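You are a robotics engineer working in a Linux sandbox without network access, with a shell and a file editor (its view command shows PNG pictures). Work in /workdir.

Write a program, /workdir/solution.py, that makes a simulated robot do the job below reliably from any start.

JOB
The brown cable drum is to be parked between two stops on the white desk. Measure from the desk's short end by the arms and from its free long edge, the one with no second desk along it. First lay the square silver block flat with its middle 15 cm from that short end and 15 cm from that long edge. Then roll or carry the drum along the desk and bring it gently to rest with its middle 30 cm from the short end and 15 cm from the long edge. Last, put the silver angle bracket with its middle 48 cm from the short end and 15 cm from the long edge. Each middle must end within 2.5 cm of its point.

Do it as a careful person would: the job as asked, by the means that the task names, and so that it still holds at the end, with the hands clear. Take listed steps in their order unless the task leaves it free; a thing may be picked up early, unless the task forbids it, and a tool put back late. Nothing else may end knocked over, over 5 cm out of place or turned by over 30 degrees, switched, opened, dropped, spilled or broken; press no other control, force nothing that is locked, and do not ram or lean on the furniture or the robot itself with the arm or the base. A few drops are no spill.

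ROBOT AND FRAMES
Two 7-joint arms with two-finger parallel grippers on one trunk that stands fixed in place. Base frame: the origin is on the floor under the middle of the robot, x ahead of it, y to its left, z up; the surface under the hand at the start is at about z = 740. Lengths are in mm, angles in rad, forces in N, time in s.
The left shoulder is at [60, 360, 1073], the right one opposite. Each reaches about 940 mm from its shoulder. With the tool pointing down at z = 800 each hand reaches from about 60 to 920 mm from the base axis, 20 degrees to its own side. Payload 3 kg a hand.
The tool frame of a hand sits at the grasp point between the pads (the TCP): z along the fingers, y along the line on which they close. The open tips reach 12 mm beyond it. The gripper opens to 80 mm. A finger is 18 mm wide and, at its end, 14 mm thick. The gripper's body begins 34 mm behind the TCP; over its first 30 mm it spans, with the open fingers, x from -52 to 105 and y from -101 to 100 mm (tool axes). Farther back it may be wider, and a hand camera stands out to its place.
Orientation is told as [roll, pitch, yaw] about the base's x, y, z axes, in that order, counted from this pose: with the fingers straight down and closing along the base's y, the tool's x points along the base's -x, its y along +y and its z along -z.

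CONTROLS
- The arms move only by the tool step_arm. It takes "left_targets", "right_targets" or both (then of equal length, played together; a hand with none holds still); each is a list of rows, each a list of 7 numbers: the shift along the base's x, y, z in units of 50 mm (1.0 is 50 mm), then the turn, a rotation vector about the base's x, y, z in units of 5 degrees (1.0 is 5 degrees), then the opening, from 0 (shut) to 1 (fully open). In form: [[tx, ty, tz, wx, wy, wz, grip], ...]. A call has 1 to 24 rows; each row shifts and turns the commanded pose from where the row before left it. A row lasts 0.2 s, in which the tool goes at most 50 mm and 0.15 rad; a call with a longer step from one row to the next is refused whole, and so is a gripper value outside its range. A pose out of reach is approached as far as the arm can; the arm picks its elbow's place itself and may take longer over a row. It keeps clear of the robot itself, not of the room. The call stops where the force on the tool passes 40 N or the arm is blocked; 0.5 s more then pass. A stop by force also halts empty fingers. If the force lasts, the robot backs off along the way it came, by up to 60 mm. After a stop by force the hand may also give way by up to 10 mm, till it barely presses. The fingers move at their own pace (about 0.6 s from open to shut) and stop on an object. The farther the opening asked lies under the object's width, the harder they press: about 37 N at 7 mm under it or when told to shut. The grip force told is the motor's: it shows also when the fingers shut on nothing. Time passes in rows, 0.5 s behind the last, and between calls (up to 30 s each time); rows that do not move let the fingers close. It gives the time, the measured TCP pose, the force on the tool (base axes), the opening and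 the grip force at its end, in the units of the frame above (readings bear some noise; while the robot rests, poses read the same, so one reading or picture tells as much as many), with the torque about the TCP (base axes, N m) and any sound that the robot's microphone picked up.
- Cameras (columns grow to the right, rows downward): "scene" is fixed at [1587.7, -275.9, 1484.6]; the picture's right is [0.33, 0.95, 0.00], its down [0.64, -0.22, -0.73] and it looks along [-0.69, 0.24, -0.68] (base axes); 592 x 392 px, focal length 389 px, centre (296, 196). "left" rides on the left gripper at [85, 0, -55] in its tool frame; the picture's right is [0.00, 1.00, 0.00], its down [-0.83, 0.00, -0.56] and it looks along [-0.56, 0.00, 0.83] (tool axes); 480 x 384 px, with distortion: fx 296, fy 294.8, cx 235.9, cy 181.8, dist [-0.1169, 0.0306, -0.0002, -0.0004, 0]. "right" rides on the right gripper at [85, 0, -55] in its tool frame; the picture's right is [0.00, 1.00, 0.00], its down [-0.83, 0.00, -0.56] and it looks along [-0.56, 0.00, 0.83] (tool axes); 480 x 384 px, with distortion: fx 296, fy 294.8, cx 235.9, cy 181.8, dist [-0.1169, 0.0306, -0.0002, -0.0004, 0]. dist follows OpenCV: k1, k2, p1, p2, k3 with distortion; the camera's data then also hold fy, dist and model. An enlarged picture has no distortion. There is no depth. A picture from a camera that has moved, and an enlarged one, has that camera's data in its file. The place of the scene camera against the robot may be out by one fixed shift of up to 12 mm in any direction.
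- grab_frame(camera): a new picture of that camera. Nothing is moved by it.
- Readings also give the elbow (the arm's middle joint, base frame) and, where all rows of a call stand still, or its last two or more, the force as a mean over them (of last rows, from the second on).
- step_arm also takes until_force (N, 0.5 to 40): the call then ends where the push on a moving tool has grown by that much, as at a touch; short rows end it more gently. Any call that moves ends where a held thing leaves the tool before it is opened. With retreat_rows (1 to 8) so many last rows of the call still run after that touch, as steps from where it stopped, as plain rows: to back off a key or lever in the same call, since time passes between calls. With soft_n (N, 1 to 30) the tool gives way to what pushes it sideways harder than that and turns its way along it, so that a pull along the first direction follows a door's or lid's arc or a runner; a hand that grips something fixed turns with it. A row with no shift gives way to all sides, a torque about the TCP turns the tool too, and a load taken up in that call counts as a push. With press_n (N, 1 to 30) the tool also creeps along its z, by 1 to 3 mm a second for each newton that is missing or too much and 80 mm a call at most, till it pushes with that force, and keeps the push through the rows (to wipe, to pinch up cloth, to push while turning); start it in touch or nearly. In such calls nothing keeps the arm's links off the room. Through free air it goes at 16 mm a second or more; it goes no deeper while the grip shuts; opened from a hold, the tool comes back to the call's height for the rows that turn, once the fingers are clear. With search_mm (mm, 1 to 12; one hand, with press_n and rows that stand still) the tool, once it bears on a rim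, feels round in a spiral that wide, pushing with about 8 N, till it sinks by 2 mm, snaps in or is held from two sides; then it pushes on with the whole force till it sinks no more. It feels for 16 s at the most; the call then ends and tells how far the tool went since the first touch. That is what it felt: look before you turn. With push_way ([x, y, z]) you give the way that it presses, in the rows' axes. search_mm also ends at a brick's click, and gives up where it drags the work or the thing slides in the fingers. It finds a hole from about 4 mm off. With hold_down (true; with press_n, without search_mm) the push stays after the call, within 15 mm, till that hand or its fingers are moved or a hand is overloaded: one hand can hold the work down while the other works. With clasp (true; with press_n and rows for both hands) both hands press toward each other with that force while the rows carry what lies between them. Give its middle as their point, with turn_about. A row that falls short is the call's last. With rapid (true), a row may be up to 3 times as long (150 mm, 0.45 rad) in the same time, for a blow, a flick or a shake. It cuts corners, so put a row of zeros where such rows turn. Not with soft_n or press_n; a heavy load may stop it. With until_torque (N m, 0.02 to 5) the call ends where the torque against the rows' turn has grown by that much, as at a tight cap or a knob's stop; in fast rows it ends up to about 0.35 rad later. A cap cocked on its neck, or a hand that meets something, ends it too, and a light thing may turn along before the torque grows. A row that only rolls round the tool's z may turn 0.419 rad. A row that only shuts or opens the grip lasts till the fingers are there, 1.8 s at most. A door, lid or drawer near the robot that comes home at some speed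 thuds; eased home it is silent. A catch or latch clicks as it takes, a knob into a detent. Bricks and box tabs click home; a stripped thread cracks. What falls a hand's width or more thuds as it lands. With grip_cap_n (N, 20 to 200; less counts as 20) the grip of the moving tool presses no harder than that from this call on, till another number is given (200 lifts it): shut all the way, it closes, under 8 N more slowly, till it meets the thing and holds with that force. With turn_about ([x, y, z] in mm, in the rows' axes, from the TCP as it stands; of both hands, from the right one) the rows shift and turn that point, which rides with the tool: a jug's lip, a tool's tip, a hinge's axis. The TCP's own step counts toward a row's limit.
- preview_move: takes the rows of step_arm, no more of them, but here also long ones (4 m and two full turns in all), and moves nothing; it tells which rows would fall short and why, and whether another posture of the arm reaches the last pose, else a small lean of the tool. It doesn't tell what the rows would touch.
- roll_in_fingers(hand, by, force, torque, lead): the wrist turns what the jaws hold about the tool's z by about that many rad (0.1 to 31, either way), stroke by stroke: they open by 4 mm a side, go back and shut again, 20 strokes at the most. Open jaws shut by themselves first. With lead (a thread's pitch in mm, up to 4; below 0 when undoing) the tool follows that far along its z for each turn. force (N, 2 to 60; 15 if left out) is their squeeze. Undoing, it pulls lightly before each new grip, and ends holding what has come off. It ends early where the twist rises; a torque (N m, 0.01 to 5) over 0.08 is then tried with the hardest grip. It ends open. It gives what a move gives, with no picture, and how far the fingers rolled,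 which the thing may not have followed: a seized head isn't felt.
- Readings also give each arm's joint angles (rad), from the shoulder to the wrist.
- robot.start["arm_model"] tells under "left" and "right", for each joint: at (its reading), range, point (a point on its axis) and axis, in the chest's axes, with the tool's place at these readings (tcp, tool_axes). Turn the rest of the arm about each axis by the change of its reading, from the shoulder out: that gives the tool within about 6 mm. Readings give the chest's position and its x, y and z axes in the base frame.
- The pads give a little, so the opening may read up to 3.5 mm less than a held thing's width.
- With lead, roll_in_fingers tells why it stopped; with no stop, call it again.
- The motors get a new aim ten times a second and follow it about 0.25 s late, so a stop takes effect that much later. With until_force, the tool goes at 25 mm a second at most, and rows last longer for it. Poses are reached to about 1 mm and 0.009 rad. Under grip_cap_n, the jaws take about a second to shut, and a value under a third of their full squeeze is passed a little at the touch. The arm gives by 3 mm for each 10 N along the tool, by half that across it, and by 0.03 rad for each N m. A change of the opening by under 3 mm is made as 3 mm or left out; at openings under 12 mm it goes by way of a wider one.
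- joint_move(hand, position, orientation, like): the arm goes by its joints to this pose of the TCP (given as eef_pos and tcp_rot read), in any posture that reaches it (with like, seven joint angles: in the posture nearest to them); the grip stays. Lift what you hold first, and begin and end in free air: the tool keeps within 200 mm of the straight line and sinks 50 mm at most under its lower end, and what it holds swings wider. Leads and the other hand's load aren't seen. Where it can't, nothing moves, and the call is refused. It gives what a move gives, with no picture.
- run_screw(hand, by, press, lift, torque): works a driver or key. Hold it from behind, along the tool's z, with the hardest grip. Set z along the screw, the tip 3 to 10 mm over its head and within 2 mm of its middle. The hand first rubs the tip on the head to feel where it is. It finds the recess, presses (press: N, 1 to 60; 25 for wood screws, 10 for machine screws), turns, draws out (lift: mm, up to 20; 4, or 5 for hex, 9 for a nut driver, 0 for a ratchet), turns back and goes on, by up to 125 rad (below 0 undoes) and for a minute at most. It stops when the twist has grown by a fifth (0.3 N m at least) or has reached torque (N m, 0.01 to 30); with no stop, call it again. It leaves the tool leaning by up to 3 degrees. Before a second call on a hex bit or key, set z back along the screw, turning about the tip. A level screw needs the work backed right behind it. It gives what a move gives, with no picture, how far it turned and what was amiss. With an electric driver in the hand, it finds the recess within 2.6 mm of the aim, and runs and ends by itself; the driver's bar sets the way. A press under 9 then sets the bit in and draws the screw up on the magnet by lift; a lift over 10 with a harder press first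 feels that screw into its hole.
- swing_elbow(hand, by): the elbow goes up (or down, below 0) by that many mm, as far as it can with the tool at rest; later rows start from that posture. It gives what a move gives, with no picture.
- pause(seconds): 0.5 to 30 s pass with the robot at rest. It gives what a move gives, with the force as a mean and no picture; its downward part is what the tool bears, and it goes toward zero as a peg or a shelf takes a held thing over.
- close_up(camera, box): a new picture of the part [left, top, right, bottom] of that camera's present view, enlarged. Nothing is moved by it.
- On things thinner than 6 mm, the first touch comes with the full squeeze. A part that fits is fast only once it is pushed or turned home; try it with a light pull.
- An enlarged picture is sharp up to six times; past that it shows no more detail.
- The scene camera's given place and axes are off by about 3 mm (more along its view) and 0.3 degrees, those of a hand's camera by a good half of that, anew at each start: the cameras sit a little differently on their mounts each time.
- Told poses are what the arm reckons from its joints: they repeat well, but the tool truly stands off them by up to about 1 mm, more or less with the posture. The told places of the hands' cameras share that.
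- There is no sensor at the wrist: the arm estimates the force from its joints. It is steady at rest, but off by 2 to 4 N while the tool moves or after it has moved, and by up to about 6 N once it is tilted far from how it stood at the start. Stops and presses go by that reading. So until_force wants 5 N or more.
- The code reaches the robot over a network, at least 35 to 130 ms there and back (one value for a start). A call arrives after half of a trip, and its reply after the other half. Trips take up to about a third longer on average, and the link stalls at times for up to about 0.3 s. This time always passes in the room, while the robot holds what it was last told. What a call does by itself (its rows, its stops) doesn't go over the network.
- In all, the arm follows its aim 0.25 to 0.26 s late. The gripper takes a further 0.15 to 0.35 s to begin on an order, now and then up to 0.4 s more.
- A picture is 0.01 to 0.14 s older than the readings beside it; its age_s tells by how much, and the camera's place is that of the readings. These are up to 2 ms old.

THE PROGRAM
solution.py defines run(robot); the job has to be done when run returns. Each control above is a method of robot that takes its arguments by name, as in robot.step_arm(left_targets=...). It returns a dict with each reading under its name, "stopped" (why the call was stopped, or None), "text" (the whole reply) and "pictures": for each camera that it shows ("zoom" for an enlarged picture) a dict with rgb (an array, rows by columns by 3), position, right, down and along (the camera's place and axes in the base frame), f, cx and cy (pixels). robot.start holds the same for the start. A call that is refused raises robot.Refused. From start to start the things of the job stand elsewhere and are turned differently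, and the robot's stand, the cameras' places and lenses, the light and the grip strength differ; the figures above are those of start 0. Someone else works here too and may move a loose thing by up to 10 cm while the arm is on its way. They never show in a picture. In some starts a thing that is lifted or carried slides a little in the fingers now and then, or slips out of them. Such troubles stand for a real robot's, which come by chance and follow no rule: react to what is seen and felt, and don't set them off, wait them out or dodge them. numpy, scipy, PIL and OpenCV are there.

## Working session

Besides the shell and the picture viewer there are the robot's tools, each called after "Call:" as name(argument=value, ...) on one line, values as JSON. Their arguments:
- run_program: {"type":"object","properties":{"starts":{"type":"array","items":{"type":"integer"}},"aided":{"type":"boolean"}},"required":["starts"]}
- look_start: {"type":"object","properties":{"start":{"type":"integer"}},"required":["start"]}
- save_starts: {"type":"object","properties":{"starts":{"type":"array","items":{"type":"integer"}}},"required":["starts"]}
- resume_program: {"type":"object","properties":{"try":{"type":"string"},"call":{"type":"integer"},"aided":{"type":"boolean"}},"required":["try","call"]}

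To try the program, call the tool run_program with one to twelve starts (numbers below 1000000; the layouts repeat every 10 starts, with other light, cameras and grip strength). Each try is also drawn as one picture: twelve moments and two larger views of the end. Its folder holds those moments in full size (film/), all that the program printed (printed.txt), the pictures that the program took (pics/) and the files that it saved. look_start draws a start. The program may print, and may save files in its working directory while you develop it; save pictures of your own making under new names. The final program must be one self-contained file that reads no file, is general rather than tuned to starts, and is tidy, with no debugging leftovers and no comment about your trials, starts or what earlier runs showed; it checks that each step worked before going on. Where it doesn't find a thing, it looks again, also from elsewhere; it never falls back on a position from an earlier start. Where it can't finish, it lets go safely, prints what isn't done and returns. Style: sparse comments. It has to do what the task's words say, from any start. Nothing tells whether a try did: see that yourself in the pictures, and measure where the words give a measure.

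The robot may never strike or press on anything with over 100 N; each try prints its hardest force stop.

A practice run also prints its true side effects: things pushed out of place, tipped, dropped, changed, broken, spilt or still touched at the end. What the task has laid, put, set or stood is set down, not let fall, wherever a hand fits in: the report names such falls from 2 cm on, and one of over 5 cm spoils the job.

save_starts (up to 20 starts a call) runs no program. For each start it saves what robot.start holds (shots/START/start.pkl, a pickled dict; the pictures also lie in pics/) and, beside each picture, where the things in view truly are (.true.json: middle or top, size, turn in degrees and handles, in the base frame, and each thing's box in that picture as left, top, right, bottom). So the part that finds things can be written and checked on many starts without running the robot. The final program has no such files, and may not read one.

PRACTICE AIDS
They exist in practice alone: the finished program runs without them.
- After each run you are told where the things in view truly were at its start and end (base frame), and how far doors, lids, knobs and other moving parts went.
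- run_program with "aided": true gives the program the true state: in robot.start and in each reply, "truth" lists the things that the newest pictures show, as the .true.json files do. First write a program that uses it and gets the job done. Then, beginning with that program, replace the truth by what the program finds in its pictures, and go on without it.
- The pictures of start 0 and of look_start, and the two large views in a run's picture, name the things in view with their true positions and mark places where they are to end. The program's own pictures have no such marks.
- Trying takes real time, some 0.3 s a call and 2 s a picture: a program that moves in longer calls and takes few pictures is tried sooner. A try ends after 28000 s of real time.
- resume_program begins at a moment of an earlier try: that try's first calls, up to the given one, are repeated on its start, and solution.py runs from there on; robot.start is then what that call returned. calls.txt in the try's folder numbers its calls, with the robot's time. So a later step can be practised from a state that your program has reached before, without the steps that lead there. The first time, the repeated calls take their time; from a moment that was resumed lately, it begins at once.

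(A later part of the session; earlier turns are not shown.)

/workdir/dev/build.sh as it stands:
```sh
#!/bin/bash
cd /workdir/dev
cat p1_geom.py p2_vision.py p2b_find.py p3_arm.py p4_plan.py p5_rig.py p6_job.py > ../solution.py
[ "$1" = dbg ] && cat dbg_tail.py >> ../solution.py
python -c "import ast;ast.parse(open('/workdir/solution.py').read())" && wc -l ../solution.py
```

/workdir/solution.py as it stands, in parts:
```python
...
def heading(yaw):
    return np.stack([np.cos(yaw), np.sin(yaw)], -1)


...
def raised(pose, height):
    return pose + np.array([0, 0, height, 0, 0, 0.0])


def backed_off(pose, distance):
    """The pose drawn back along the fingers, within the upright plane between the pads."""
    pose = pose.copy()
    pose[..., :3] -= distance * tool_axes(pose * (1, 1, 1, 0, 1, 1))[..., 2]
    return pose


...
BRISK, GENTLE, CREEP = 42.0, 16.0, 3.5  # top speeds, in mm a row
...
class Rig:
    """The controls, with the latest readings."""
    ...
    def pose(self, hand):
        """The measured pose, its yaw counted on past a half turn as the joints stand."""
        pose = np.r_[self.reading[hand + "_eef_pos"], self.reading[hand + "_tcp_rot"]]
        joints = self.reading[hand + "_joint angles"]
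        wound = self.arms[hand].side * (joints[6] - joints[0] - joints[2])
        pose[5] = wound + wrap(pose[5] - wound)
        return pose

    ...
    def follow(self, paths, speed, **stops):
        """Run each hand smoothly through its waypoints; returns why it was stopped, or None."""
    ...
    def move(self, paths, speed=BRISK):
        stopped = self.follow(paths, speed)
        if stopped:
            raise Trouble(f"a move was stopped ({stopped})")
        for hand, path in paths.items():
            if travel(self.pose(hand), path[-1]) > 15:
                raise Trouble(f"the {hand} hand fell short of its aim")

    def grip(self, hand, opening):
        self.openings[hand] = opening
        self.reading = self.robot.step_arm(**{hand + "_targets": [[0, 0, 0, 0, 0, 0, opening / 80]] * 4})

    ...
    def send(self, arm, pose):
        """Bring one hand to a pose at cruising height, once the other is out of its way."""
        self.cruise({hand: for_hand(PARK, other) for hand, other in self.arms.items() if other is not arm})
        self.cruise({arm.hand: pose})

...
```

```bash
cd /workdir/dev && grep -n "drum\|>>>" ../runs/009_start37/notes.txt | cut -c1-230 | tail -80
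```

```text
11:    fit cable drum n=1 reach=105 at [748.0, -83.0] -> [771.9, -77.0] yaw=90 score=0.79 err=[-7.1, 1.0] dyaw=0.0 z=838.0 tilt=0
14:    fit cable drum n=2 reach=105 at [778.0, -78.0] -> [778.3, -76.7] yaw=90 score=0.86 err=[-0.7, 1.3] dyaw=0.0 z=838.0 tilt=0
28:    fit cable drum n=1 reach=30 at [778.0, -77.0] -> [776.3, -75.9] yaw=90 score=0.90 err=[-2.7, 2.1] dyaw=0.0 z=838.0 tilt=0
44:>>> The block stands 2 mm from its point.
45:  PLAN drum right open=80 pick=[776.0, -76.0, 909.0] [0.0, 0.0, 90.0] place=[696.0, -183.0, 909.0] [0.0, 0.0, 90.0] via=[] cost=0.5 clutter=[[935.0, -160.0]] corner=[540.5, -488.1] yaw=89.9
49:    fit cable drum n=1 reach=30 at [776.0, -76.0] -> [777.1, -73.7] yaw=90 score=0.85 err=[-1.9, 4.3] dyaw=0.0 z=838.0 tilt=0
54:    fit cable drum n=1 reach=30 at [777.0, -74.0] -> [776.9, -74.3] yaw=90 score=0.90 err=[-2.1, 3.7] dyaw=0.0 z=838.0 tilt=0
60:    fit cable drum n=1 reach=21 at [778.0, -73.0] -> [759.1, -76.9] yaw=94 score=0.41 err=[-16.9, 0.1] dyaw=3.9 z=839.0 tilt=1
61:    fit cable drum n=1 reach=21 at [778.0, -73.0] -> [765.8, -84.9] yaw=87 score=0.41 err=[-10.2, -7.9] dyaw=-3.2 z=839.0 tilt=1
62:    fit cable drum n=1 reach=21 at [778.0, -73.0] -> [768.2, -83.5] yaw=87 score=0.46 err=[-7.8, -6.5] dyaw=-3.2 z=839.0 tilt=1
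63:    fit cable drum n=1 reach=21 at [778.0, -73.0] -> [775.2, -69.5] yaw=90 score=0.63 err=[-0.8, 7.5] dyaw=-0.2 z=839.0 tilt=1
64:>>> Looking again: the drum has slid down in the fingers.
75:    fit cable drum n=1 reach=105 at [745.0, -130.0] -> [774.3, -72.5] yaw=90 score=0.29 err=[0.3, 1.5] dyaw=0.0 z=840.0 tilt=2
76:    fit cable drum n=1 reach=105 at [761.0, -49.0] -> [773.7, -74.1] yaw=90 score=0.78 err=[-0.3, -0.1] dyaw=0.0 z=840.0 tilt=2
77:    fit cable drum n=1 reach=105 at [769.0, -73.0] -> [774.8, -72.2] yaw=90 score=0.85 err=[0.8, 1.8] dyaw=0.0 z=840.0 tilt=2
78:    fit cable drum n=1 reach=105 at [743.0, -73.0] -> [767.8, -72.0] yaw=90 score=0.80 err=[-6.2, 2.0] dyaw=0.0 z=840.0 tilt=2
81:    fit cable drum n=2 reach=105 at [775.0, -72.0] -> [773.7, -72.2] yaw=90 score=0.87 err=[-0.3, 1.8] dyaw=0.0 z=840.0 tilt=2
91:  PLAN drum right open=80 pick=[774.0, -72.0, 909.0] [0.0, 0.0, 90.0] place=[696.0, -183.0, 909.0] [0.0, 0.0, 90.0] via=[] cost=0.5 clutter=[[939.0, -161.0]] corner=[540.5, -488.1] yaw=89.9
95:    fit cable drum n=1 reach=30 at [774.0, -72.0] -> [771.7, -72.4] yaw=90 score=0.87 err=[-2.3, 1.6] dyaw=0.0 z=840.0 tilt=2
100:    fit cable drum n=1 reach=30 at [772.0, -72.0] -> [772.5, -73.0] yaw=90 score=0.86 err=[-1.5, 1.0] dyaw=0.0 z=840.0 tilt=2
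106:    fit cable drum n=1 reach=21 at [773.0, -72.0] -> [770.0, -69.8] yaw=91 score=0.70 err=[-4.0, 3.2] dyaw=1.0 z=864.0 tilt=1
107:    fit cable drum n=1 reach=21 at [773.0, -72.0] -> [770.0, -72.9] yaw=89 score=0.62 err=[-4.0, 0.1] dyaw=-1.2 z=864.0 tilt=1
108:    fit cable drum n=1 reach=21 at [773.0, -72.0] -> [774.6, -60.0] yaw=93 score=0.52 err=[0.6, 13.0] dyaw=2.5 z=864.0 tilt=1
109:    fit cable drum n=1 reach=21 at [773.0, -72.0] -> [758.8, -90.8] yaw=103 score=0.51 err=[-15.2, -17.8] dyaw=13.0 z=864.0 tilt=1
112:    fit cable drum n=1 reach=21 at [735.0, -128.0] -> [731.8, -125.9] yaw=91 score=0.66 err=[-3.2, 3.1] dyaw=1.0 z=864.0 tilt=2
113:    fit cable drum n=1 reach=21 at [735.0, -128.0] -> [731.1, -128.7] yaw=90 score=0.63 err=[-3.9, 0.3] dyaw=-0.5 z=864.0 tilt=2
114:    fit cable drum n=1 reach=21 at [735.0, -128.0] -> [723.8, -144.8] yaw=102 score=0.54 err=[-11.2, -15.8] dyaw=11.5 z=864.0 tilt=2
115:    fit cable drum n=1 reach=21 at [735.0, -128.0] -> [719.6, -146.9] yaw=104 score=0.51 err=[-15.4, -17.9] dyaw=14.1 z=864.0 tilt=2
118:    fit cable drum n=1 reach=21 at [695.0, -183.0] -> [693.9, -179.6] yaw=90 score=0.68 err=[-2.1, 4.4] dyaw=0.0 z=863.0 tilt=2
119:    fit cable drum n=1 reach=21 at [695.0, -183.0] -> [694.3, -180.3] yaw=90 score=0.63 err=[-1.7, 3.7] dyaw=0.0 z=863.0 tilt=2
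120:    fit cable drum n=1 reach=21 at [695.0, -183.0] -> [684.1, -192.5] yaw=100 score=0.54 err=[-11.9, -8.5] dyaw=9.8 z=863.0 tilt=2
121:    fit cable drum n=1 reach=21 at [695.0, -183.0] -> [682.0, -201.3] yaw=103 score=0.51 err=[-14.0, -17.3] dyaw=12.8 z=863.0 tilt=2
126:    fit cable drum n=1 reach=30 at [696.0, -183.0] -> [695.1, -215.1] yaw=90 score=0.84 err=[-1.9, 0.9] dyaw=0.0 z=840.0 tilt=16
127:>>> The drum stands 32 mm from its point.
128:  PLAN drum right open=80 pick=[695.0, -215.0, 909.0] [0.0, 0.0, 90.0] place=[696.0, -183.0, 909.0] [0.0, 0.0, 90.0] via=[] cost=0.2 clutter=[[939.0, -161.0]] corner=[540.5, -488.1] yaw=89.9
132:    fit cable drum n=1 reach=30 at [695.0, -215.0] -> [695.9, -214.7] yaw=90 score=0.86 err=[-1.1, 1.3] dyaw=0.0 z=840.0 tilt=16
135:    fit cable drum n=1 reach=30 at [696.0, -215.0] -> [695.6, -214.6] yaw=90 score=0.84 err=[-1.4, 1.4] dyaw=0.0 z=840.0 tilt=16
141:    fit cable drum n=1 reach=21 at [695.0, -214.0] -> [694.7, -208.7] yaw=91 score=0.71 err=[-1.3, 6.3] dyaw=0.2 z=863.0 tilt=17
142:    fit cable drum n=1 reach=21 at [695.0, -214.0] -> [694.0, -211.5] yaw=90 score=0.64 err=[-2.0, 3.5] dyaw=-0.9 z=863.0 tilt=17
143:    fit cable drum n=1 reach=21 at [695.0, -214.0] -> [685.6, -222.0] yaw=101 score=0.49 err=[-10.4, -7.0] dyaw=9.6 z=863.0 tilt=17
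144:    fit cable drum n=1 reach=21 at [695.0, -214.0] -> [706.6, -233.6] yaw=74 score=0.48 err=[10.6, -18.6] dyaw=-17.1 z=863.0 tilt=17
147:    fit cable drum n=1 reach=21 at [696.0, -184.0] -> [694.7, -177.9] yaw=91 score=0.67 err=[-1.3, 6.1] dyaw=0.2 z=865.0 tilt=16
148:    fit cable drum n=1 reach=21 at [696.0, -184.0] -> [694.0, -180.7] yaw=91 score=0.63 err=[-2.0, 3.3] dyaw=0.2 z=865.0 tilt=16
149:    fit cable drum n=1 reach=21 at [696.0, -184.0] -> [698.6, -178.6] yaw=93 score=0.47 err=[2.6, 5.4] dyaw=2.4 z=865.0 tilt=16
150:    fit cable drum n=1 reach=21 at [696.0, -184.0] -> [696.8, -184.2] yaw=95 score=0.47 err=[0.8, -0.2] dyaw=3.9 z=865.0 tilt=16
155:    fit cable drum n=1 reach=30 at [696.0, -183.0] -> [694.0, -217.9] yaw=89 score=0.74 err=[-3.0, 10.1] dyaw=-1.1 z=840.0 tilt=41
156:>>> The drum stands 35 mm from its point.
157:  PLAN drum right open=80 pick=[694.0, -218.0, 909.0] [0.0, 0.0, 89.0] place=[696.0, -183.0, 909.0] [0.0, 0.0, 90.0] via=[] cost=0.2 clutter=[[939.0, -161.0]] corner=[540.5, -488.1] yaw=89.9
161:    fit cable drum n=1 reach=30 at [694.0, -218.0] -> [694.8, -225.9] yaw=91 score=0.85 err=[-2.2, 2.1] dyaw=1.1 z=840.0 tilt=41
164:    fit cable drum n=1 reach=30 at [695.0, -226.0] -> [694.6, -226.8] yaw=91 score=0.84 err=[-2.4, 1.2] dyaw=1.1 z=840.0 tilt=41
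165:  PLAN drum right open=80 pick=[695.0, -227.0, 909.0] [0.0, 0.0, 91.0] place=[696.0, -183.0, 909.0] [0.0, 0.0, 90.0] via=[] cost=0.2 clutter=[[939.0, -161.0]] corner=[540.5, -488.1] yaw=89.9
169:    fit cable drum n=1 reach=30 at [695.0, -227.0] -> [695.4, -225.7] yaw=90 score=0.88 err=[-1.6, 2.3] dyaw=0.0 z=840.0 tilt=41
172:    fit cable drum n=1 reach=30 at [695.0, -226.0] -> [695.1, -227.3] yaw=90 score=0.87 err=[-1.9, 0.7] dyaw=0.0 z=840.0 tilt=41
178:    fit cable drum n=1 reach=21 at [694.0, -228.0] -> [692.3, -223.5] yaw=89 score=0.65 err=[-2.7, 6.5] dyaw=-2.1 z=864.0 tilt=41
179:    fit cable drum n=1 reach=21 at [694.0, -228.0] -> [692.6, -230.9] yaw=89 score=0.60 err=[-2.4, -0.9] dyaw=-2.1 z=864.0 tilt=41
180:    fit cable drum n=1 reach=21 at [694.0, -228.0] -> [683.5, -246.3] yaw=103 score=0.51 err=[-11.5, -16.3] dyaw=11.8 z=864.0 tilt=41
181:    fit cable drum n=1 reach=21 at [694.0, -228.0] -> [681.8, -256.1] yaw=108 score=0.50 err=[-13.2, -26.1] dyaw=16.7 z=864.0 tilt=41
184:    fit cable drum n=1 reach=21 at [695.0, -183.0] -> [692.4, -178.5] yaw=90 score=0.69 err=[-3.6, 5.5] dyaw=-0.8 z=865.0 tilt=41
185:    fit cable drum n=1 reach=21 at [695.0, -183.0] -> [693.4, -185.8] yaw=89 score=0.62 err=[-2.6, -1.8] dyaw=-1.9 z=865.0 tilt=41
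186:    fit cable drum n=1 reach=21 at [695.0, -183.0] -> [684.3, -201.6] yaw=104 score=0.53 err=[-11.7, -17.6] dyaw=13.1 z=865.0 tilt=41
187:    fit cable drum n=1 reach=21 at [695.0, -183.0] -> [696.2, -185.5] yaw=95 score=0.46 err=[0.2, -1.5] dyaw=4.4 z=865.0 tilt=41
192:    fit cable drum n=1 reach=30 at [696.0, -183.0] -> [695.1, -199.7] yaw=90 score=0.84 err=[-1.9, 1.3] dyaw=-1.0 z=840.0 tilt=50
193:>>> The drum stands 16 mm from its point.
194:  PLAN drum right open=80 pick=[695.0, -200.0, 909.0] [0.0, 0.0, 90.0] place=[696.0, -183.0, 909.0] [0.0, 0.0, 90.0] via=[] cost=0.2 clutter=[[939.0, -161.0]] corner=[540.5, -488.1] yaw=89.9
198:    fit cable drum n=1 reach=30 at [695.0, -200.0] -> [694.8, -199.6] yaw=90 score=0.88 err=[-2.2, 1.4] dyaw=-1.0 z=840.0 tilt=50
203:    fit cable drum n=1 reach=30 at [695.0, -200.0] -> [694.6, -198.5] yaw=90 score=0.84 err=[-2.4, 2.5] dyaw=-1.0 z=840.0 tilt=50
209:    fit cable drum n=1 reach=21 at [694.0, -199.0] -> [691.8, -194.1] yaw=89 score=0.67 err=[-3.2, 6.9] dyaw=-1.3 z=864.0 tilt=50
210:    fit cable drum n=1 reach=21 at [694.0, -199.0] -> [692.1, -197.3] yaw=91 score=0.67 err=[-2.9, 3.7] dyaw=0.5 z=864.0 tilt=50
211:    fit cable drum n=1 reach=21 at [694.0, -199.0] -> [692.5, -211.3] yaw=90 score=0.47 err=[-2.5, -10.3] dyaw=0.2 z=864.0 tilt=50
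212:    fit cable drum n=1 reach=21 at [694.0, -199.0] -> [696.7, -202.9] yaw=92 score=0.49 err=[1.7, -1.9] dyaw=2.4 z=864.0 tilt=50
215:    fit cable drum n=1 reach=21 at [696.0, -182.0] -> [694.4, -181.2] yaw=90 score=0.72 err=[-2.6, 3.8] dyaw=-0.1 z=864.0 tilt=51
216:    fit cable drum n=1 reach=21 at [696.0, -182.0] -> [694.4, -185.4] yaw=89 score=0.62 err=[-2.6, -0.4] dyaw=-1.2 z=864.0 tilt=51
217:    fit cable drum n=1 reach=21 at [696.0, -182.0] -> [697.5, -172.8] yaw=93 score=0.52 err=[0.5, 12.2] dyaw=2.9 z=864.0 tilt=51
218:    fit cable drum n=1 reach=21 at [696.0, -182.0] -> [698.9, -186.5] yaw=93 score=0.51 err=[1.9, -1.5] dyaw=2.5 z=864.0 tilt=51
223:    fit cable drum n=1 reach=30 at [696.0, -183.0] -> [695.1, -171.7] yaw=90 score=0.80 err=[-1.9, 4.3] dyaw=0.0 z=840.0 tilt=45
224:>>> The drum stands 12 mm from its point.
230:    fit cable drum n=1 reach=30 at [695.0, -172.0] -> [699.0, -184.6] yaw=90 score=0.90 err=[2.0, -8.6] dyaw=0.0 z=840.0 tilt=45
251:>>> The bracket stands 2 mm from its point.
255:    fit cable drum n=1 reach=30 at [699.0, -185.0] -> [698.8, -173.6] yaw=90 score=0.87 err=[1.8, 2.4] dyaw=0.0 z=840.0 tilt=45
260:>>> Done.
```

```bash
cd /workdir/dev && cat > exp_roll.py <<'EOF'


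def run(robot):
    rig = Rig(robot); hand = 'right'; arm = rig.arms[hand]; out = []
    def tr(r=None):
        return [t for t in (r or rig.reading)['truth'] if t['name'] == 'cable drum'][0]
    def s(r=None):
        t = tr(r); d = np.subtract(t['centre'], [*home, 838])
        return f"{d @ np.r_[heading(yaw), 0]:.0f}/{d @ np.r_[heading(yaw + np.pi / 2), 0]:.0f},z{d[2]:.0f},t{t['tilt']}"
    rig.reading = robot.pause(seconds=0.5)
    t = tr(); home = np.array(t['centre'][:2]); yaw = np.radians(t['yaw'])
    rig.send(arm, np.r_[home, 1000, 0, 0, yaw])
    rng = np.random.default_rng(int(rig.pose('left')[0]))
    for k in range(7):
        rig.grip(hand, 80)
        t = tr(); yaw = np.radians(t['yaw'])
        pick = np.r_[t['centre'][:2], 909, 0, 0, yaw]
        rig.move({hand: [raised(pick, 55)]}); rig.move({hand: [pick]}, GENTLE); rig.grip(hand, 0)
        rig.follow({hand: [raised(pick, 25)]}, GENTLE)
        a = rng.uniform(0.04, 0.2) * rng.choice([-1, 1])
        place = np.r_[home + 71 * np.sin(a) * heading(yaw), 838 + 71 * np.cos(a), 0, a, yaw]
        rig.follow({hand: [raised(place, 25)]}, GENTLE)
        rig.follow({hand: [raised(place, -12)]}, CREEP, until_force=6)
        line = f"{k} a={np.degrees(a):.0f} {s()} ->"
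        rig.grip(hand, 80)
        rig.move({hand: [backed_off(rig.pose(hand), 65)]})
        rig.reading = robot.pause(seconds=1.5); line += " rest " + s()
        for j in range(2):
            t = tr(); yaw = np.radians(t['yaw']); xy = np.array(t['centre'][:2])
            d = (home - xy) @ heading(yaw)
            if j: d = rng.uniform(-45, 45)
            a0 = np.r_[xy - d / 2 * heading(yaw), 952, 0, 0, yaw]
            rig.openings[hand] = 45
            rig.move({hand: [raised(a0, 14)]})
            rig.follow({hand: [raised(a0, -8)]}, CREEP, until_force=6)
            line += f"\n     d={d:.0f} touch z={rig.pose(hand)[2]:.1f} F={np.round(rig.reading[hand+'_wrist_force'],1).tolist()} {rig.reading['stopped'] is not None} " + s()
            p = rig.pose(hand)
            p[:2] += 2 * d * heading(yaw); p[2] -= 1.5
            rig.follow({hand: [p]}, 6)
            line += f" rolled F={np.round(rig.reading[hand+'_wrist_force'],1).tolist()} " + s()
            rig.follow({hand: [raised(p, 14)]}, CREEP); line += " up " + s()
            rig.reading = robot.pause(seconds=2); line += " rest " + s()
        out.append(line)
        open('notes.txt', 'w').write('\n'.join(out) + '\n')
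EOF
./build.sh && cat exp_roll.py >> ../solution.py
```

```text
1221 ../solution.py
```

Call:
run_program(starts=[42,47], aided=true)

```text
start 42: the program ran to its end; ended at 282 s after 143 calls; force stops 0; side effects: none; picture: runs/012_start42/film.png
truly, at the start (base frame, mm): motor mount block middle [571.0, 15.0, 748.0], turned 46.0 degrees; white desk top [700.0, -250.0, 740.0], turned 0.0 degrees; cable drum middle [617.0, -363.0, 838.0], turned 0.0 degrees; angle bracket middle [861.0, -183.0, 765.0], turned -62.0 degrees; nylon gear middle [383.0, -300.0, 747.0], turned 0.0 degrees
truly, at the end (base frame, mm): motor mount block middle [571.0, 15.0, 748.0], turned 46.0 degrees; white desk top [700.0, -250.0, 740.0], turned 0.0 degrees; cable drum middle [556.0, -362.0, 840.0], turned 0.0 degrees; angle bracket middle [861.0, -183.0, 765.0], turned -62.0 degrees; nylon gear middle [383.0, -300.0, 747.0], turned 0.0 degrees

start 47: the program crashed; ended at 280 s after 140 calls; force stops 0; side effects: none; picture: runs/012_start47/film.png
truly, at the start (base frame, mm): motor mount block middle [688.0, -245.0, 748.0], turned 67.0 degrees; white desk top [900.0, 0.0, 740.0], turned 90.0 degrees; cable drum middle [779.0, -78.0, 838.0], turned 90.0 degrees; angle bracket middle [743.0, 400.0, 765.0], turned -51.0 degrees
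truly, at the end (base frame, mm): motor mount block middle [688.0, -245.0, 748.0], turned 67.0 degrees; white desk top [900.0, 0.0, 740.0], turned 90.0 degrees; cable drum middle [778.0, 13.0, 840.0], turned 90.0 degrees; angle bracket middle [743.0, 400.0, 765.0], turned -51.0 degrees; nylon gear middle [950.0, -162.0, 747.0], turned 90.0 degrees
Traceback (most recent call last):
  File "solution.py", line 1255, in run
    rig.move({hand: [raised(a0, 14)]})
    ~~~~~~~~^^^^^^^^^^^^^^^^^^^^^^^^^^
  File "solution.py", line 845, in move
    raise Trouble(f"the {hand} hand fell short of its aim")
<run_path>.Trouble: the right hand fell short of its aim
```

```bash
cd /workdir/dev && ./build.sh; cat ../runs/012_start42/notes.txt ../runs/012_start47/notes.txt
```

```text
1221 ../solution.py
0 a=-4 0/0,z1,t4 -> rest 17/1,z2,t6
     d=-17 touch z=949.6 F=[1.6, -1.0, -2.5] True 8/1,z0,t1 rolled F=[1.4, -0.6, -2.3] 7/1,z0,t0 up 7/1,z0,t0 rest 7/1,z0,t0
     d=43 touch z=948.5 F=[2.3, -1.4, -1.0] True 7/1,z0,t0 rolled F=[0.5, 0.2, 1.3] 46/1,z0,t23 up 46/1,z0,t23 rest 46/1,z0,t23
1 a=6 -1/-0,z2,t29 -> rest -9/-0,z2,t24
     d=9 touch z=948.5 F=[0.6, -2.1, -2.0] True -11/-0,z0,t23 rolled F=[0.3, -0.4, 1.8] -8/-0,z1,t24 up -2/-0,z2,t28 rest -2/-0,z2,t28
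     d=-15 touch z=949.4 F=[1.3, -0.9, -2.2] True -11/-0,z0,t22 rolled F=[0.3, -1.7, 0.3] -15/-0,z1,t20 up -14/-0,z2,t21 rest -14/-0,z2,t21
2 a=4 -1/-1,z1,t24 -> rest -31/-1,z2,t7
     d=31 touch z=951.0 F=[1.6, 0.2, -2.0] True -43/-1,z0,t0 rolled F=[1.6, -1.3, -1.0] -43/-1,z0,t0 up -43/-1,z0,t0 rest -43/-1,z0,t0
     d=-13 touch z=948.4 F=[0.7, -1.2, -0.5] True -43/-1,z0,t0 rolled F=[3.0, -0.6, 3.8] -53/-1,z1,t6 up -15/-1,z2,t16 rest -11/-1,z2,t18
3 a=-10 0/0,z2,t8 -> rest 17/0,z2,t18
     d=-17 touch z=949.0 F=[0.1, -1.7, -0.9] True 25/0,z0,t23 rolled F=[1.1, -1.8, -1.5] 25/0,z0,t23 up 25/0,z0,t23 rest 25/0,z0,t23
     d=8 touch z=948.5 F=[1.2, 0.0, -0.9] True 25/0,z0,t23 rolled F=[0.0, 0.0, 5.6] 32/0,z1,t27 up 45/0,z2,t34 rest 58/0,z2,t42
4 a=-6 1/1,z2,t36 -> rest 7/1,z2,t39
     d=-7 touch z=948.6 F=[1.1, -1.2, -1.9] True 17/1,z0,t45 rolled F=[1.8, -0.7, -0.2] 12/1,z1,t42 up -1/1,z2,t35 rest -1/1,z2,t35
     d=-42 touch z=949.9 F=[0.5, -0.1, -0.6] True -1/1,z2,t35 rolled F=[1.2, -1.2, -2.4] -22/1,z0,t23 up -22/1,z0,t23 rest -22/1,z0,t23
5 a=-2 1/1,z1,t20 -> rest 32/1,z2,t38
     d=-32 touch z=950.7 F=[1.6, 1.3, -2.0] True 47/1,z1,t47 rolled F=[1.5, -0.6, -2.5] 54/1,z2,t51 up 54/1,z2,t51 rest 54/1,z2,t51
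     d=-36 touch z=948.4 F=[1.1, -0.8, -1.1] True 36/1,z2,t41 rolled F=[0.1, -1.3, 0.9] 6/1,z0,t23 up 4/1,z0,t23 rest 4/1,z0,t23
6 a=-5 1/0,z2,t17 -> rest 24/1,z2,t30
     d=-24 touch z=949.8 F=[0.5, 0.2, -2.1] True 11/1,z0,t23 rolled F=[0.7, 0.1, -2.9] 11/1,z0,t23 up 11/1,z0,t23 rest 11/1,z0,t23
     d=-34 touch z=948.3 F=[1.6, 0.0, -1.8] True 11/1,z0,t23 rolled F=[1.5, -0.5, 3.5] -18/1,z1,t6 up -56/1,z2,t16 rest -61/1,z2,t18
0 a=-9 0/0,z2,t9 -> rest 46/0,z2,t18
     d=-46 touch z=949.7 F=[-0.5, -0.8, 1.0] True 53/0,z0,t22 rolled F=[-1.5, 0.2, 0.6] 54/0,z0,t23 up 54/0,z0,t23 rest 54/0,z0,t23
     d=6 touch z=948.1 F=[-0.3, -0.9, 0.8] True 54/0,z0,t23 rolled F=[0.4, -2.0, 4.5] 55/0,z0,t23 up 54/0,z0,t23 rest 54/0,z0,t23
1 a=7 1/0,z2,t29 -> rest -7/-0,z2,t24
     d=7 touch z=948.0 F=[-1.3, -0.2, 0.9] True -10/-0,z0,t23 rolled F=[-3.7, -1.4, 4.8] -4/1,z1,t26 up 22/1,z2,t41 rest 27/1,z2,t44
     d=43 touch z=948.1 F=[-2.1, 0.0, 0.3] True 29/1,z0,t45 rolled F=[0.8, -0.7, 6.7] 60/1,z1,t63 up 68/1,z0,t67 rest 68/1,z0,t68
2 a=10 0/0,z2,t77 -> rest -2/0,z2,t76
     d=2 touch z=951.1 F=[-0.8, 0.7, 0.9] True -25/-0,z1,t62 rolled F=[-1.6, -1.2, 0.2] -65/-1,z2,t40 up -65/-1,z2,t40 rest -65/-1,z2,t40
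     d=3 touch z=949.0 F=[0.1, 0.1, -0.2] True -55/-0,z0,t45 rolled F=[-1.5, -0.8, 2.6] -55/-0,z0,t45 up -55/-0,z0,t45 rest -55/-0,z0,t45
3 a=-7 0/0,z2,t38 -> rest 6/0,z2,t41
     d=-6 touch z=948.9 F=[-1.6, 0.9, -0.2] True 13/1,z0,t45 rolled F=[-2.1, 2.9, 0.6] 13/1,z0,t45 up 13/1,z0,t45 rest 13/1,z0,t45
     d=-8 touch z=948.1 F=[-0.9, 0.1, 1.5] True 13/1,z0,t45 rolled F=[-2.4, 1.0, 4.5] 7/0,z1,t41 up 15/1,z2,t46 rest 15/1,z2,t46
4 a=-5 0/-1,z2,t41 -> rest 39/-2,z2,t64
     d=-39 touch z=948.5 F=[-1.1, -1.2, 6.2] False 48/-2,z0,t69 rolled F=[0.3, -1.1, 6.5] 8/-2,z0,t46 up 6/-2,z2,t45 rest 6/-2,z2,t45
     d=16 touch z=948.0 F=[-1.7, -0.2, 0.3] True 7/-2,z0,t45 rolled F=[-1.5, 0.6, 5.8] 15/-2,z1,t50 up -1/-2,z2,t41 rest -1/-2,z2,t41
5 a=-7 0/0,z2,t33 -> rest -8/-0,z2,t29
     d=8 touch z=950.4 F=[-0.4, 0.3, 0.8] True -17/-0,z1,t23 rolled F=[-0.9, -0.5, 0.4] -18/-0,z0,t23 up -18/-0,z0,t23 rest -18/-0,z0,t23
     d=-37 touch z=948.1 F=[-1.0, 0.7, -1.6] True -18/-0,z0,t23 rolled F=[-2.0, -0.2, 5.8] -54/-0,z1,t2 up -58/-0,z0,t0 rest -58/-0,z0,t0
```

```bash
cd /workdir/dev && cat > exp_roll2.py <<'EOF'


def run(robot):
    rig = Rig(robot); hand = 'right'; arm = rig.arms[hand]; out = []
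    def tr(r=None):
        return [t for t in (r or rig.reading)['truth'] if t['name'] == 'cable drum'][0]
    def s(r=None):
        t = tr(r); d = np.subtract(t['centre'], [*home, 838])
        return f"{d @ np.r_[heading(yaw), 0]:.0f},z{d[2]:.0f},t{t['tilt']}"
    rig.reading = robot.pause(seconds=0.5)
    t = tr(); home = np.array(t['centre'][:2]); yaw = np.radians(t['yaw'])
    if abs(yaw) > 1: home = home - (90, 0)
    rig.send(arm, np.r_[home, 1000, 0, 0, yaw])
    rng = np.random.default_rng(int(rig.pose('left')[0]))
    def lay(a):
        rig.openings[hand] = 80
        t = tr(); yaw = np.radians(t['yaw'])
        pick = np.r_[t['centre'][:2] + rng.normal(0, 2, 2), 909, 0, 0, yaw]
        rig.move({hand: [raised(pick, 55)]}); rig.move({hand: [pick]}, GENTLE); rig.grip(hand, 0)
        rig.follow({hand: [raised(pick, 25)]}, GENTLE)
        place = np.r_[home + 71 * np.sin(a) * heading(yaw), 838 + 71 * np.cos(a), 0, a, yaw]
        rig.follow({hand: [raised(place, 25)]}, GENTLE)
        rig.follow({hand: [raised(place, -12)]}, CREEP, until_force=6)
        line = f" a={np.degrees(a):.0f} {s()} ->"
        rig.grip(hand, 80)
        rig.move({hand: [backed_off(rig.pose(hand), 65)]})
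        rig.reading = robot.pause(seconds=1.5)
        return line + " rest " + s()
    for k in range(9):
        line = f"{k}" + lay(rng.uniform(0.04, 0.2) * rng.choice([-1, 1]))
        t = tr(); yaw = np.radians(t['yaw']); xy = np.array(t['centre'][:2]) + rng.normal(0, 2, 2)
        a0 = np.r_[xy, 948, 0, 0, yaw]
        rig.openings[hand] = 45
        rig.move({hand: [raised(a0, 10)]})
        if k % 3 == 0:
            rig.follow({hand: [raised(a0, -2.5)]}, 1.2, until_force=20)
        elif k % 3 == 1:
            rig.reading = robot.step_arm(right_targets=[[0, 0, 0, 0, 0, 0, 45 / 80]] * 12, press_n=8)
        else:
            rig.reading = robot.step_arm(right_targets=[[0, 0, 0, 0, 0, 0, 45 / 80]] * 12, press_n=8, soft_n=2)
        line += f" | v{k % 3} z={rig.pose(hand)[2]:.1f} dxy={np.round(rig.pose(hand)[:2] - xy, 1).tolist()} F={np.round(rig.reading[hand+'_wrist_force'],1).tolist()} {rig.reading['stopped']} " + s()
        rig.follow({hand: [raised(rig.pose(hand), 14)]}, CREEP)
        rig.reading = robot.pause(seconds=1.5); line += " rest " + s()
        line += " |" + lay(0)
        out.append(line)
        open('notes.txt', 'w').write('\n'.join(out) + '\n')
EOF
./build.sh && cat exp_roll2.py >> ../solution.py
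```

```text
1221 ../solution.py
```

Call:
run_program(starts=[42,47,44], aided=true)

```text
start 42: the program ran to its end; ended at 372 s after 203 calls; force stops 0; side effects: none; picture: runs/013_start42/film.png
truly, at the start (base frame, mm): motor mount block middle [571.0, 15.0, 748.0], turned 46.0 degrees; white desk top [700.0, -250.0, 740.0], turned 0.0 degrees; cable drum middle [617.0, -363.0, 838.0], turned 0.0 degrees; angle bracket middle [861.0, -183.0, 765.0], turned -62.0 degrees; nylon gear middle [383.0, -300.0, 747.0], turned 0.0 degrees
truly, at the end (base frame, mm): motor mount block middle [571.0, 15.0, 748.0], turned 46.0 degrees; white desk top [700.0, -250.0, 740.0], turned 0.0 degrees; cable drum middle [613.0, -357.0, 840.0], turned -1.0 degrees; angle bracket middle [861.0, -183.0, 765.0], turned -62.0 degrees

start 47: the program ran to its end; ended at 370 s after 201 calls; force stops 0; side effects: none; picture: runs/013_start47/film.png
truly, at the start (base frame, mm): motor mount block middle [688.0, -245.0, 748.0], turned 67.0 degrees; white desk top [900.0, 0.0, 740.0], turned 90.0 degrees; cable drum middle [779.0, -78.0, 838.0], turned 90.0 degrees; angle bracket middle [743.0, 400.0, 765.0], turned -51.0 degrees
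truly, at the end (base frame, mm): motor mount block middle [688.0, -245.0, 748.0], turned 67.0 degrees; white desk top [900.0, 0.0, 740.0], turned 90.0 degrees; cable drum middle [689.0, -76.0, 838.0], turned 92.0 degrees; angle bracket middle [743.0, 400.0, 765.0], turned -51.0 degrees; nylon gear middle [950.0, -162.0, 747.0], turned 90.0 degrees

start 44: the program crashed; ended at 242 s after 129 calls; force stops 0; side effects: none; picture: runs/013_start44/film.png
truly, at the start (base frame, mm): motor mount block middle [456.0, -18.0, 748.0], turned -159.0 degrees; white desk top [700.0, -200.0, 740.0], turned 0.0 degrees; cable drum middle [642.0, -28.0, 838.0], turned 0.0 degrees; angle bracket middle [779.0, 115.0, 765.0], turned 62.0 degrees; nylon gear middle [450.0, -185.0, 747.0], turned 0.0 degrees
truly, at the end (base frame, mm): motor mount block middle [456.0, -18.0, 748.0], turned -159.0 degrees; white desk top [700.0, -200.0, 740.0], turned 0.0 degrees; cable drum middle [694.0, -27.0, 840.0], turned -179.0 degrees; angle bracket middle [779.0, 115.0, 765.0], turned 62.0 degrees; nylon gear middle [450.0, -185.0, 747.0], turned 0.0 degrees
Traceback (most recent call last):
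  File "solution.py", line 1265, in run
    line += " |" + lay(0)
                   ~~~^^^
  File "solution.py", line 1240, in lay
    rig.move({hand: [raised(pick, 55)]}); rig.move({hand: [pick]}, GENTLE); rig.grip(hand, 0)
    ~~~~~~~~^^^^^^^^^^^^^^^^^^^^^^^^^^^^
  File "solution.py", line 845, in move
    raise Trouble(f"the {hand} hand fell short of its aim")
<run_path>.Trouble: the right hand fell short of its aim
```

```bash
cd /workdir/dev && ./build.sh; cat ../runs/013_start42/notes.txt ../runs/013_start47/notes.txt ../runs/013_start44/notes.txt
```

```text
1221 ../solution.py
0 a=-4 -3,z1,t4 -> rest 38,z2,t19 | v0 z=948.2 dxy=[0.4, 0.2] F=[-0.4, -0.4, 3.2] None 43,z0,t23 rest 43,z0,t23 | a=0 -1,z1,t22 -> rest 0,z2,t23
1 a=10 -1,z3,t33 -> rest -6,z2,t30 | v1 z=948.5 dxy=[0.8, 0.1] F=[-0.3, -0.4, 8.2] None -18,z0,t23 rest -18,z0,t23 | a=0 1,z0,t22 -> rest -1,z2,t21
2 a=-5 -1,z2,t15 -> rest 19,z2,t27 | v2 z=948.5 dxy=[0.4, 0.4] F=[0.1, -1.4, 7.7] None 12,z0,t23 rest 12,z0,t23 | a=0 3,z0,t23 -> rest 3,z2,t23
3 a=6 2,z2,t29 -> rest -8,z2,t23 | v0 z=948.4 dxy=[0.5, 0.0] F=[-0.6, -1.6, 3.9] None -9,z0,t23 rest -9,z0,t23 | a=0 0,z0,t23 -> rest 0,z2,t23
4 a=11 1,z3,t34 -> rest 1,z2,t33 | v1 z=952.1 dxy=[1.8, -0.2] F=[2.4, -1.1, 8.4] None 1,z2,t34 rest -8,z2,t29 | a=0 -1,z2,t29 -> rest -10,z2,t24
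5 a=4 2,z2,t28 -> rest -27,z2,t12 | v2 z=952.2 dxy=[1.5, -0.2] F=[1.8, 0.5, 9.6] None -26,z2,t12 rest 27,z2,t42 | a=0 1,z1,t43 -> rest 36,z2,t62
6 a=-10 -3,z2,t52 -> rest -8,z2,t49 | v0 z=948.6 dxy=[0.7, 0.3] F=[1.0, -0.6, 4.0] None -15,z0,t45 rest -16,z0,t45 | a=0 -0,z1,t45 -> rest -0,z2,t45
7 a=-4 -4,z2,t41 -> rest 37,z2,t64 | v1 z=949.1 dxy=[-0.3, -0.3] F=[-1.5, -0.5, 7.6] None 44,z0,t69 rest 42,z0,t68 | a=0 0,z0,t68 -> rest -1,z2,t67
8 a=-2 0,z1,t65 -> rest 53,z2,t95 | v2 z=948.4 dxy=[0.7, -0.8] F=[0.5, -0.8, 7.8] None -41,z0,t90 rest -40,z0,t90 | a=0 4,z1,t90 -> rest 4,z2,t90
0 a=-9 2,z2,t9 -> rest 48,z2,t18 | v0 z=948.1 dxy=[-0.0, 0.2] F=[-1.3, -0.9, 4.8] None 56,z0,t23 rest 56,z0,t23 | a=0 0,z0,t23 -> rest 0,z0,t23
1 a=7 -1,z2,t30 -> rest -6,z2,t28 | v1 z=948.8 dxy=[-0.0, 1.0] F=[-3.3, 1.3, 8.2] None -17,z0,t21 rest -16,z2,t21 | a=0 0,z0,t22 -> rest 6,z2,t25
2 a=10 3,z3,t35 -> rest 7,z2,t37 | v2 z=951.5 dxy=[0.4, 1.2] F=[-2.6, 1.2, 8.8] None 8,z2,t37 rest 19,z2,t44 | a=0 -2,z1,t44 -> rest 17,z2,t55
3 a=-8 -1,z1,t46 -> rest -17,z2,t36 | v0 z=948.1 dxy=[0.6, -0.3] F=[-2.3, -1.2, 7.7] None -3,z0,t45 rest -3,z0,t45 | a=0 -2,z1,t45 -> rest -5,z2,t43
4 a=-4 -5,z2,t39 -> rest 16,z2,t51 | v1 z=950.0 dxy=[0.2, -0.8] F=[-2.8, -1.0, 8.0] None 13,z1,t49 rest 6,z0,t45 | a=0 -0,z1,t45 -> rest -2,z2,t43
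5 a=-5 -2,z2,t39 -> rest 18,z2,t50 | v2 z=948.7 dxy=[0.1, 2.3] F=[-2.2, 1.7, 8.2] None 7,z0,t44 rest 14,z2,t47 | a=0 2,z1,t47 -> rest -61,z2,t11
6 a=-5 2,z2,t6 -> rest -40,z2,t18 | v0 z=948.3 dxy=[-0.1, -0.4] F=[-2.0, 0.8, 3.2] None -47,z0,t22 rest -47,z0,t22 | a=0 -1,z1,t23 -> rest -1,z2,t22
7 a=-11 3,z3,t33 -> rest 4,z2,t33 | v1 z=951.9 dxy=[0.7, 0.7] F=[-2.7, 0.4, 8.1] None 4,z2,t33 rest 11,z2,t29 | a=0 -1,z2,t29 -> rest 17,z2,t18
8 a=11 -4,z2,t7 -> rest -24,z2,t18 | v2 z=948.0 dxy=[0.5, -0.4] F=[-1.4, -0.5, 7.3] None -31,z0,t22 rest -32,z0,t22 | a=0 2,z0,t23 -> rest 2,z0,t22
0 a=-4 -2,z2,t4 -> rest 35,z2,t17 | v0 z=947.9 dxy=[0.2, -0.8] F=[-0.4, -1.4, 3.3] None 44,z0,t23 rest 44,z0,t23 | a=0 -2,z0,t23 -> rest -2,z0,t23
1 a=10 -7,z2,t32 -> rest -14,z2,t29 | v1 z=950.1 dxy=[0.4, -0.2] F=[-0.1, -2.4, 8.2] None -15,z1,t28 rest -24,z0,t23 | a=0 1,z0,t23 -> rest 1,z0,t23
2 a=-5 -3,z1,t19 -> rest 49,z2,t49 | v2 z=948.0 dxy=[0.4, 0.0] F=[-0.4, -1.9, 7.4] None 44,z0,t46 rest 43,z0,t45 | a=0 3,z0,t45 -> rest 3,z0,t45
3 a=6 2,z2,t51 -> rest -18,z2,t39 | v0 z=947.9 dxy=[-0.0, 0.4] F=[-0.3, -0.7, 4.3] None -9,z0,t45 rest -9,z0,t45 | a=0 -3,z0,t45 -> rest -3,z0,t45
4 a=11 0,z2,t56 -> rest -4,z2,t54 | v1 z=951.4 dxy=[1.0, -0.4] F=[-0.1, -3.6, 8.7] None -4,z2,t54 rest -22,z2,t43 | a=0 -1,z1,t43 -> rest 28,z2,t60
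```

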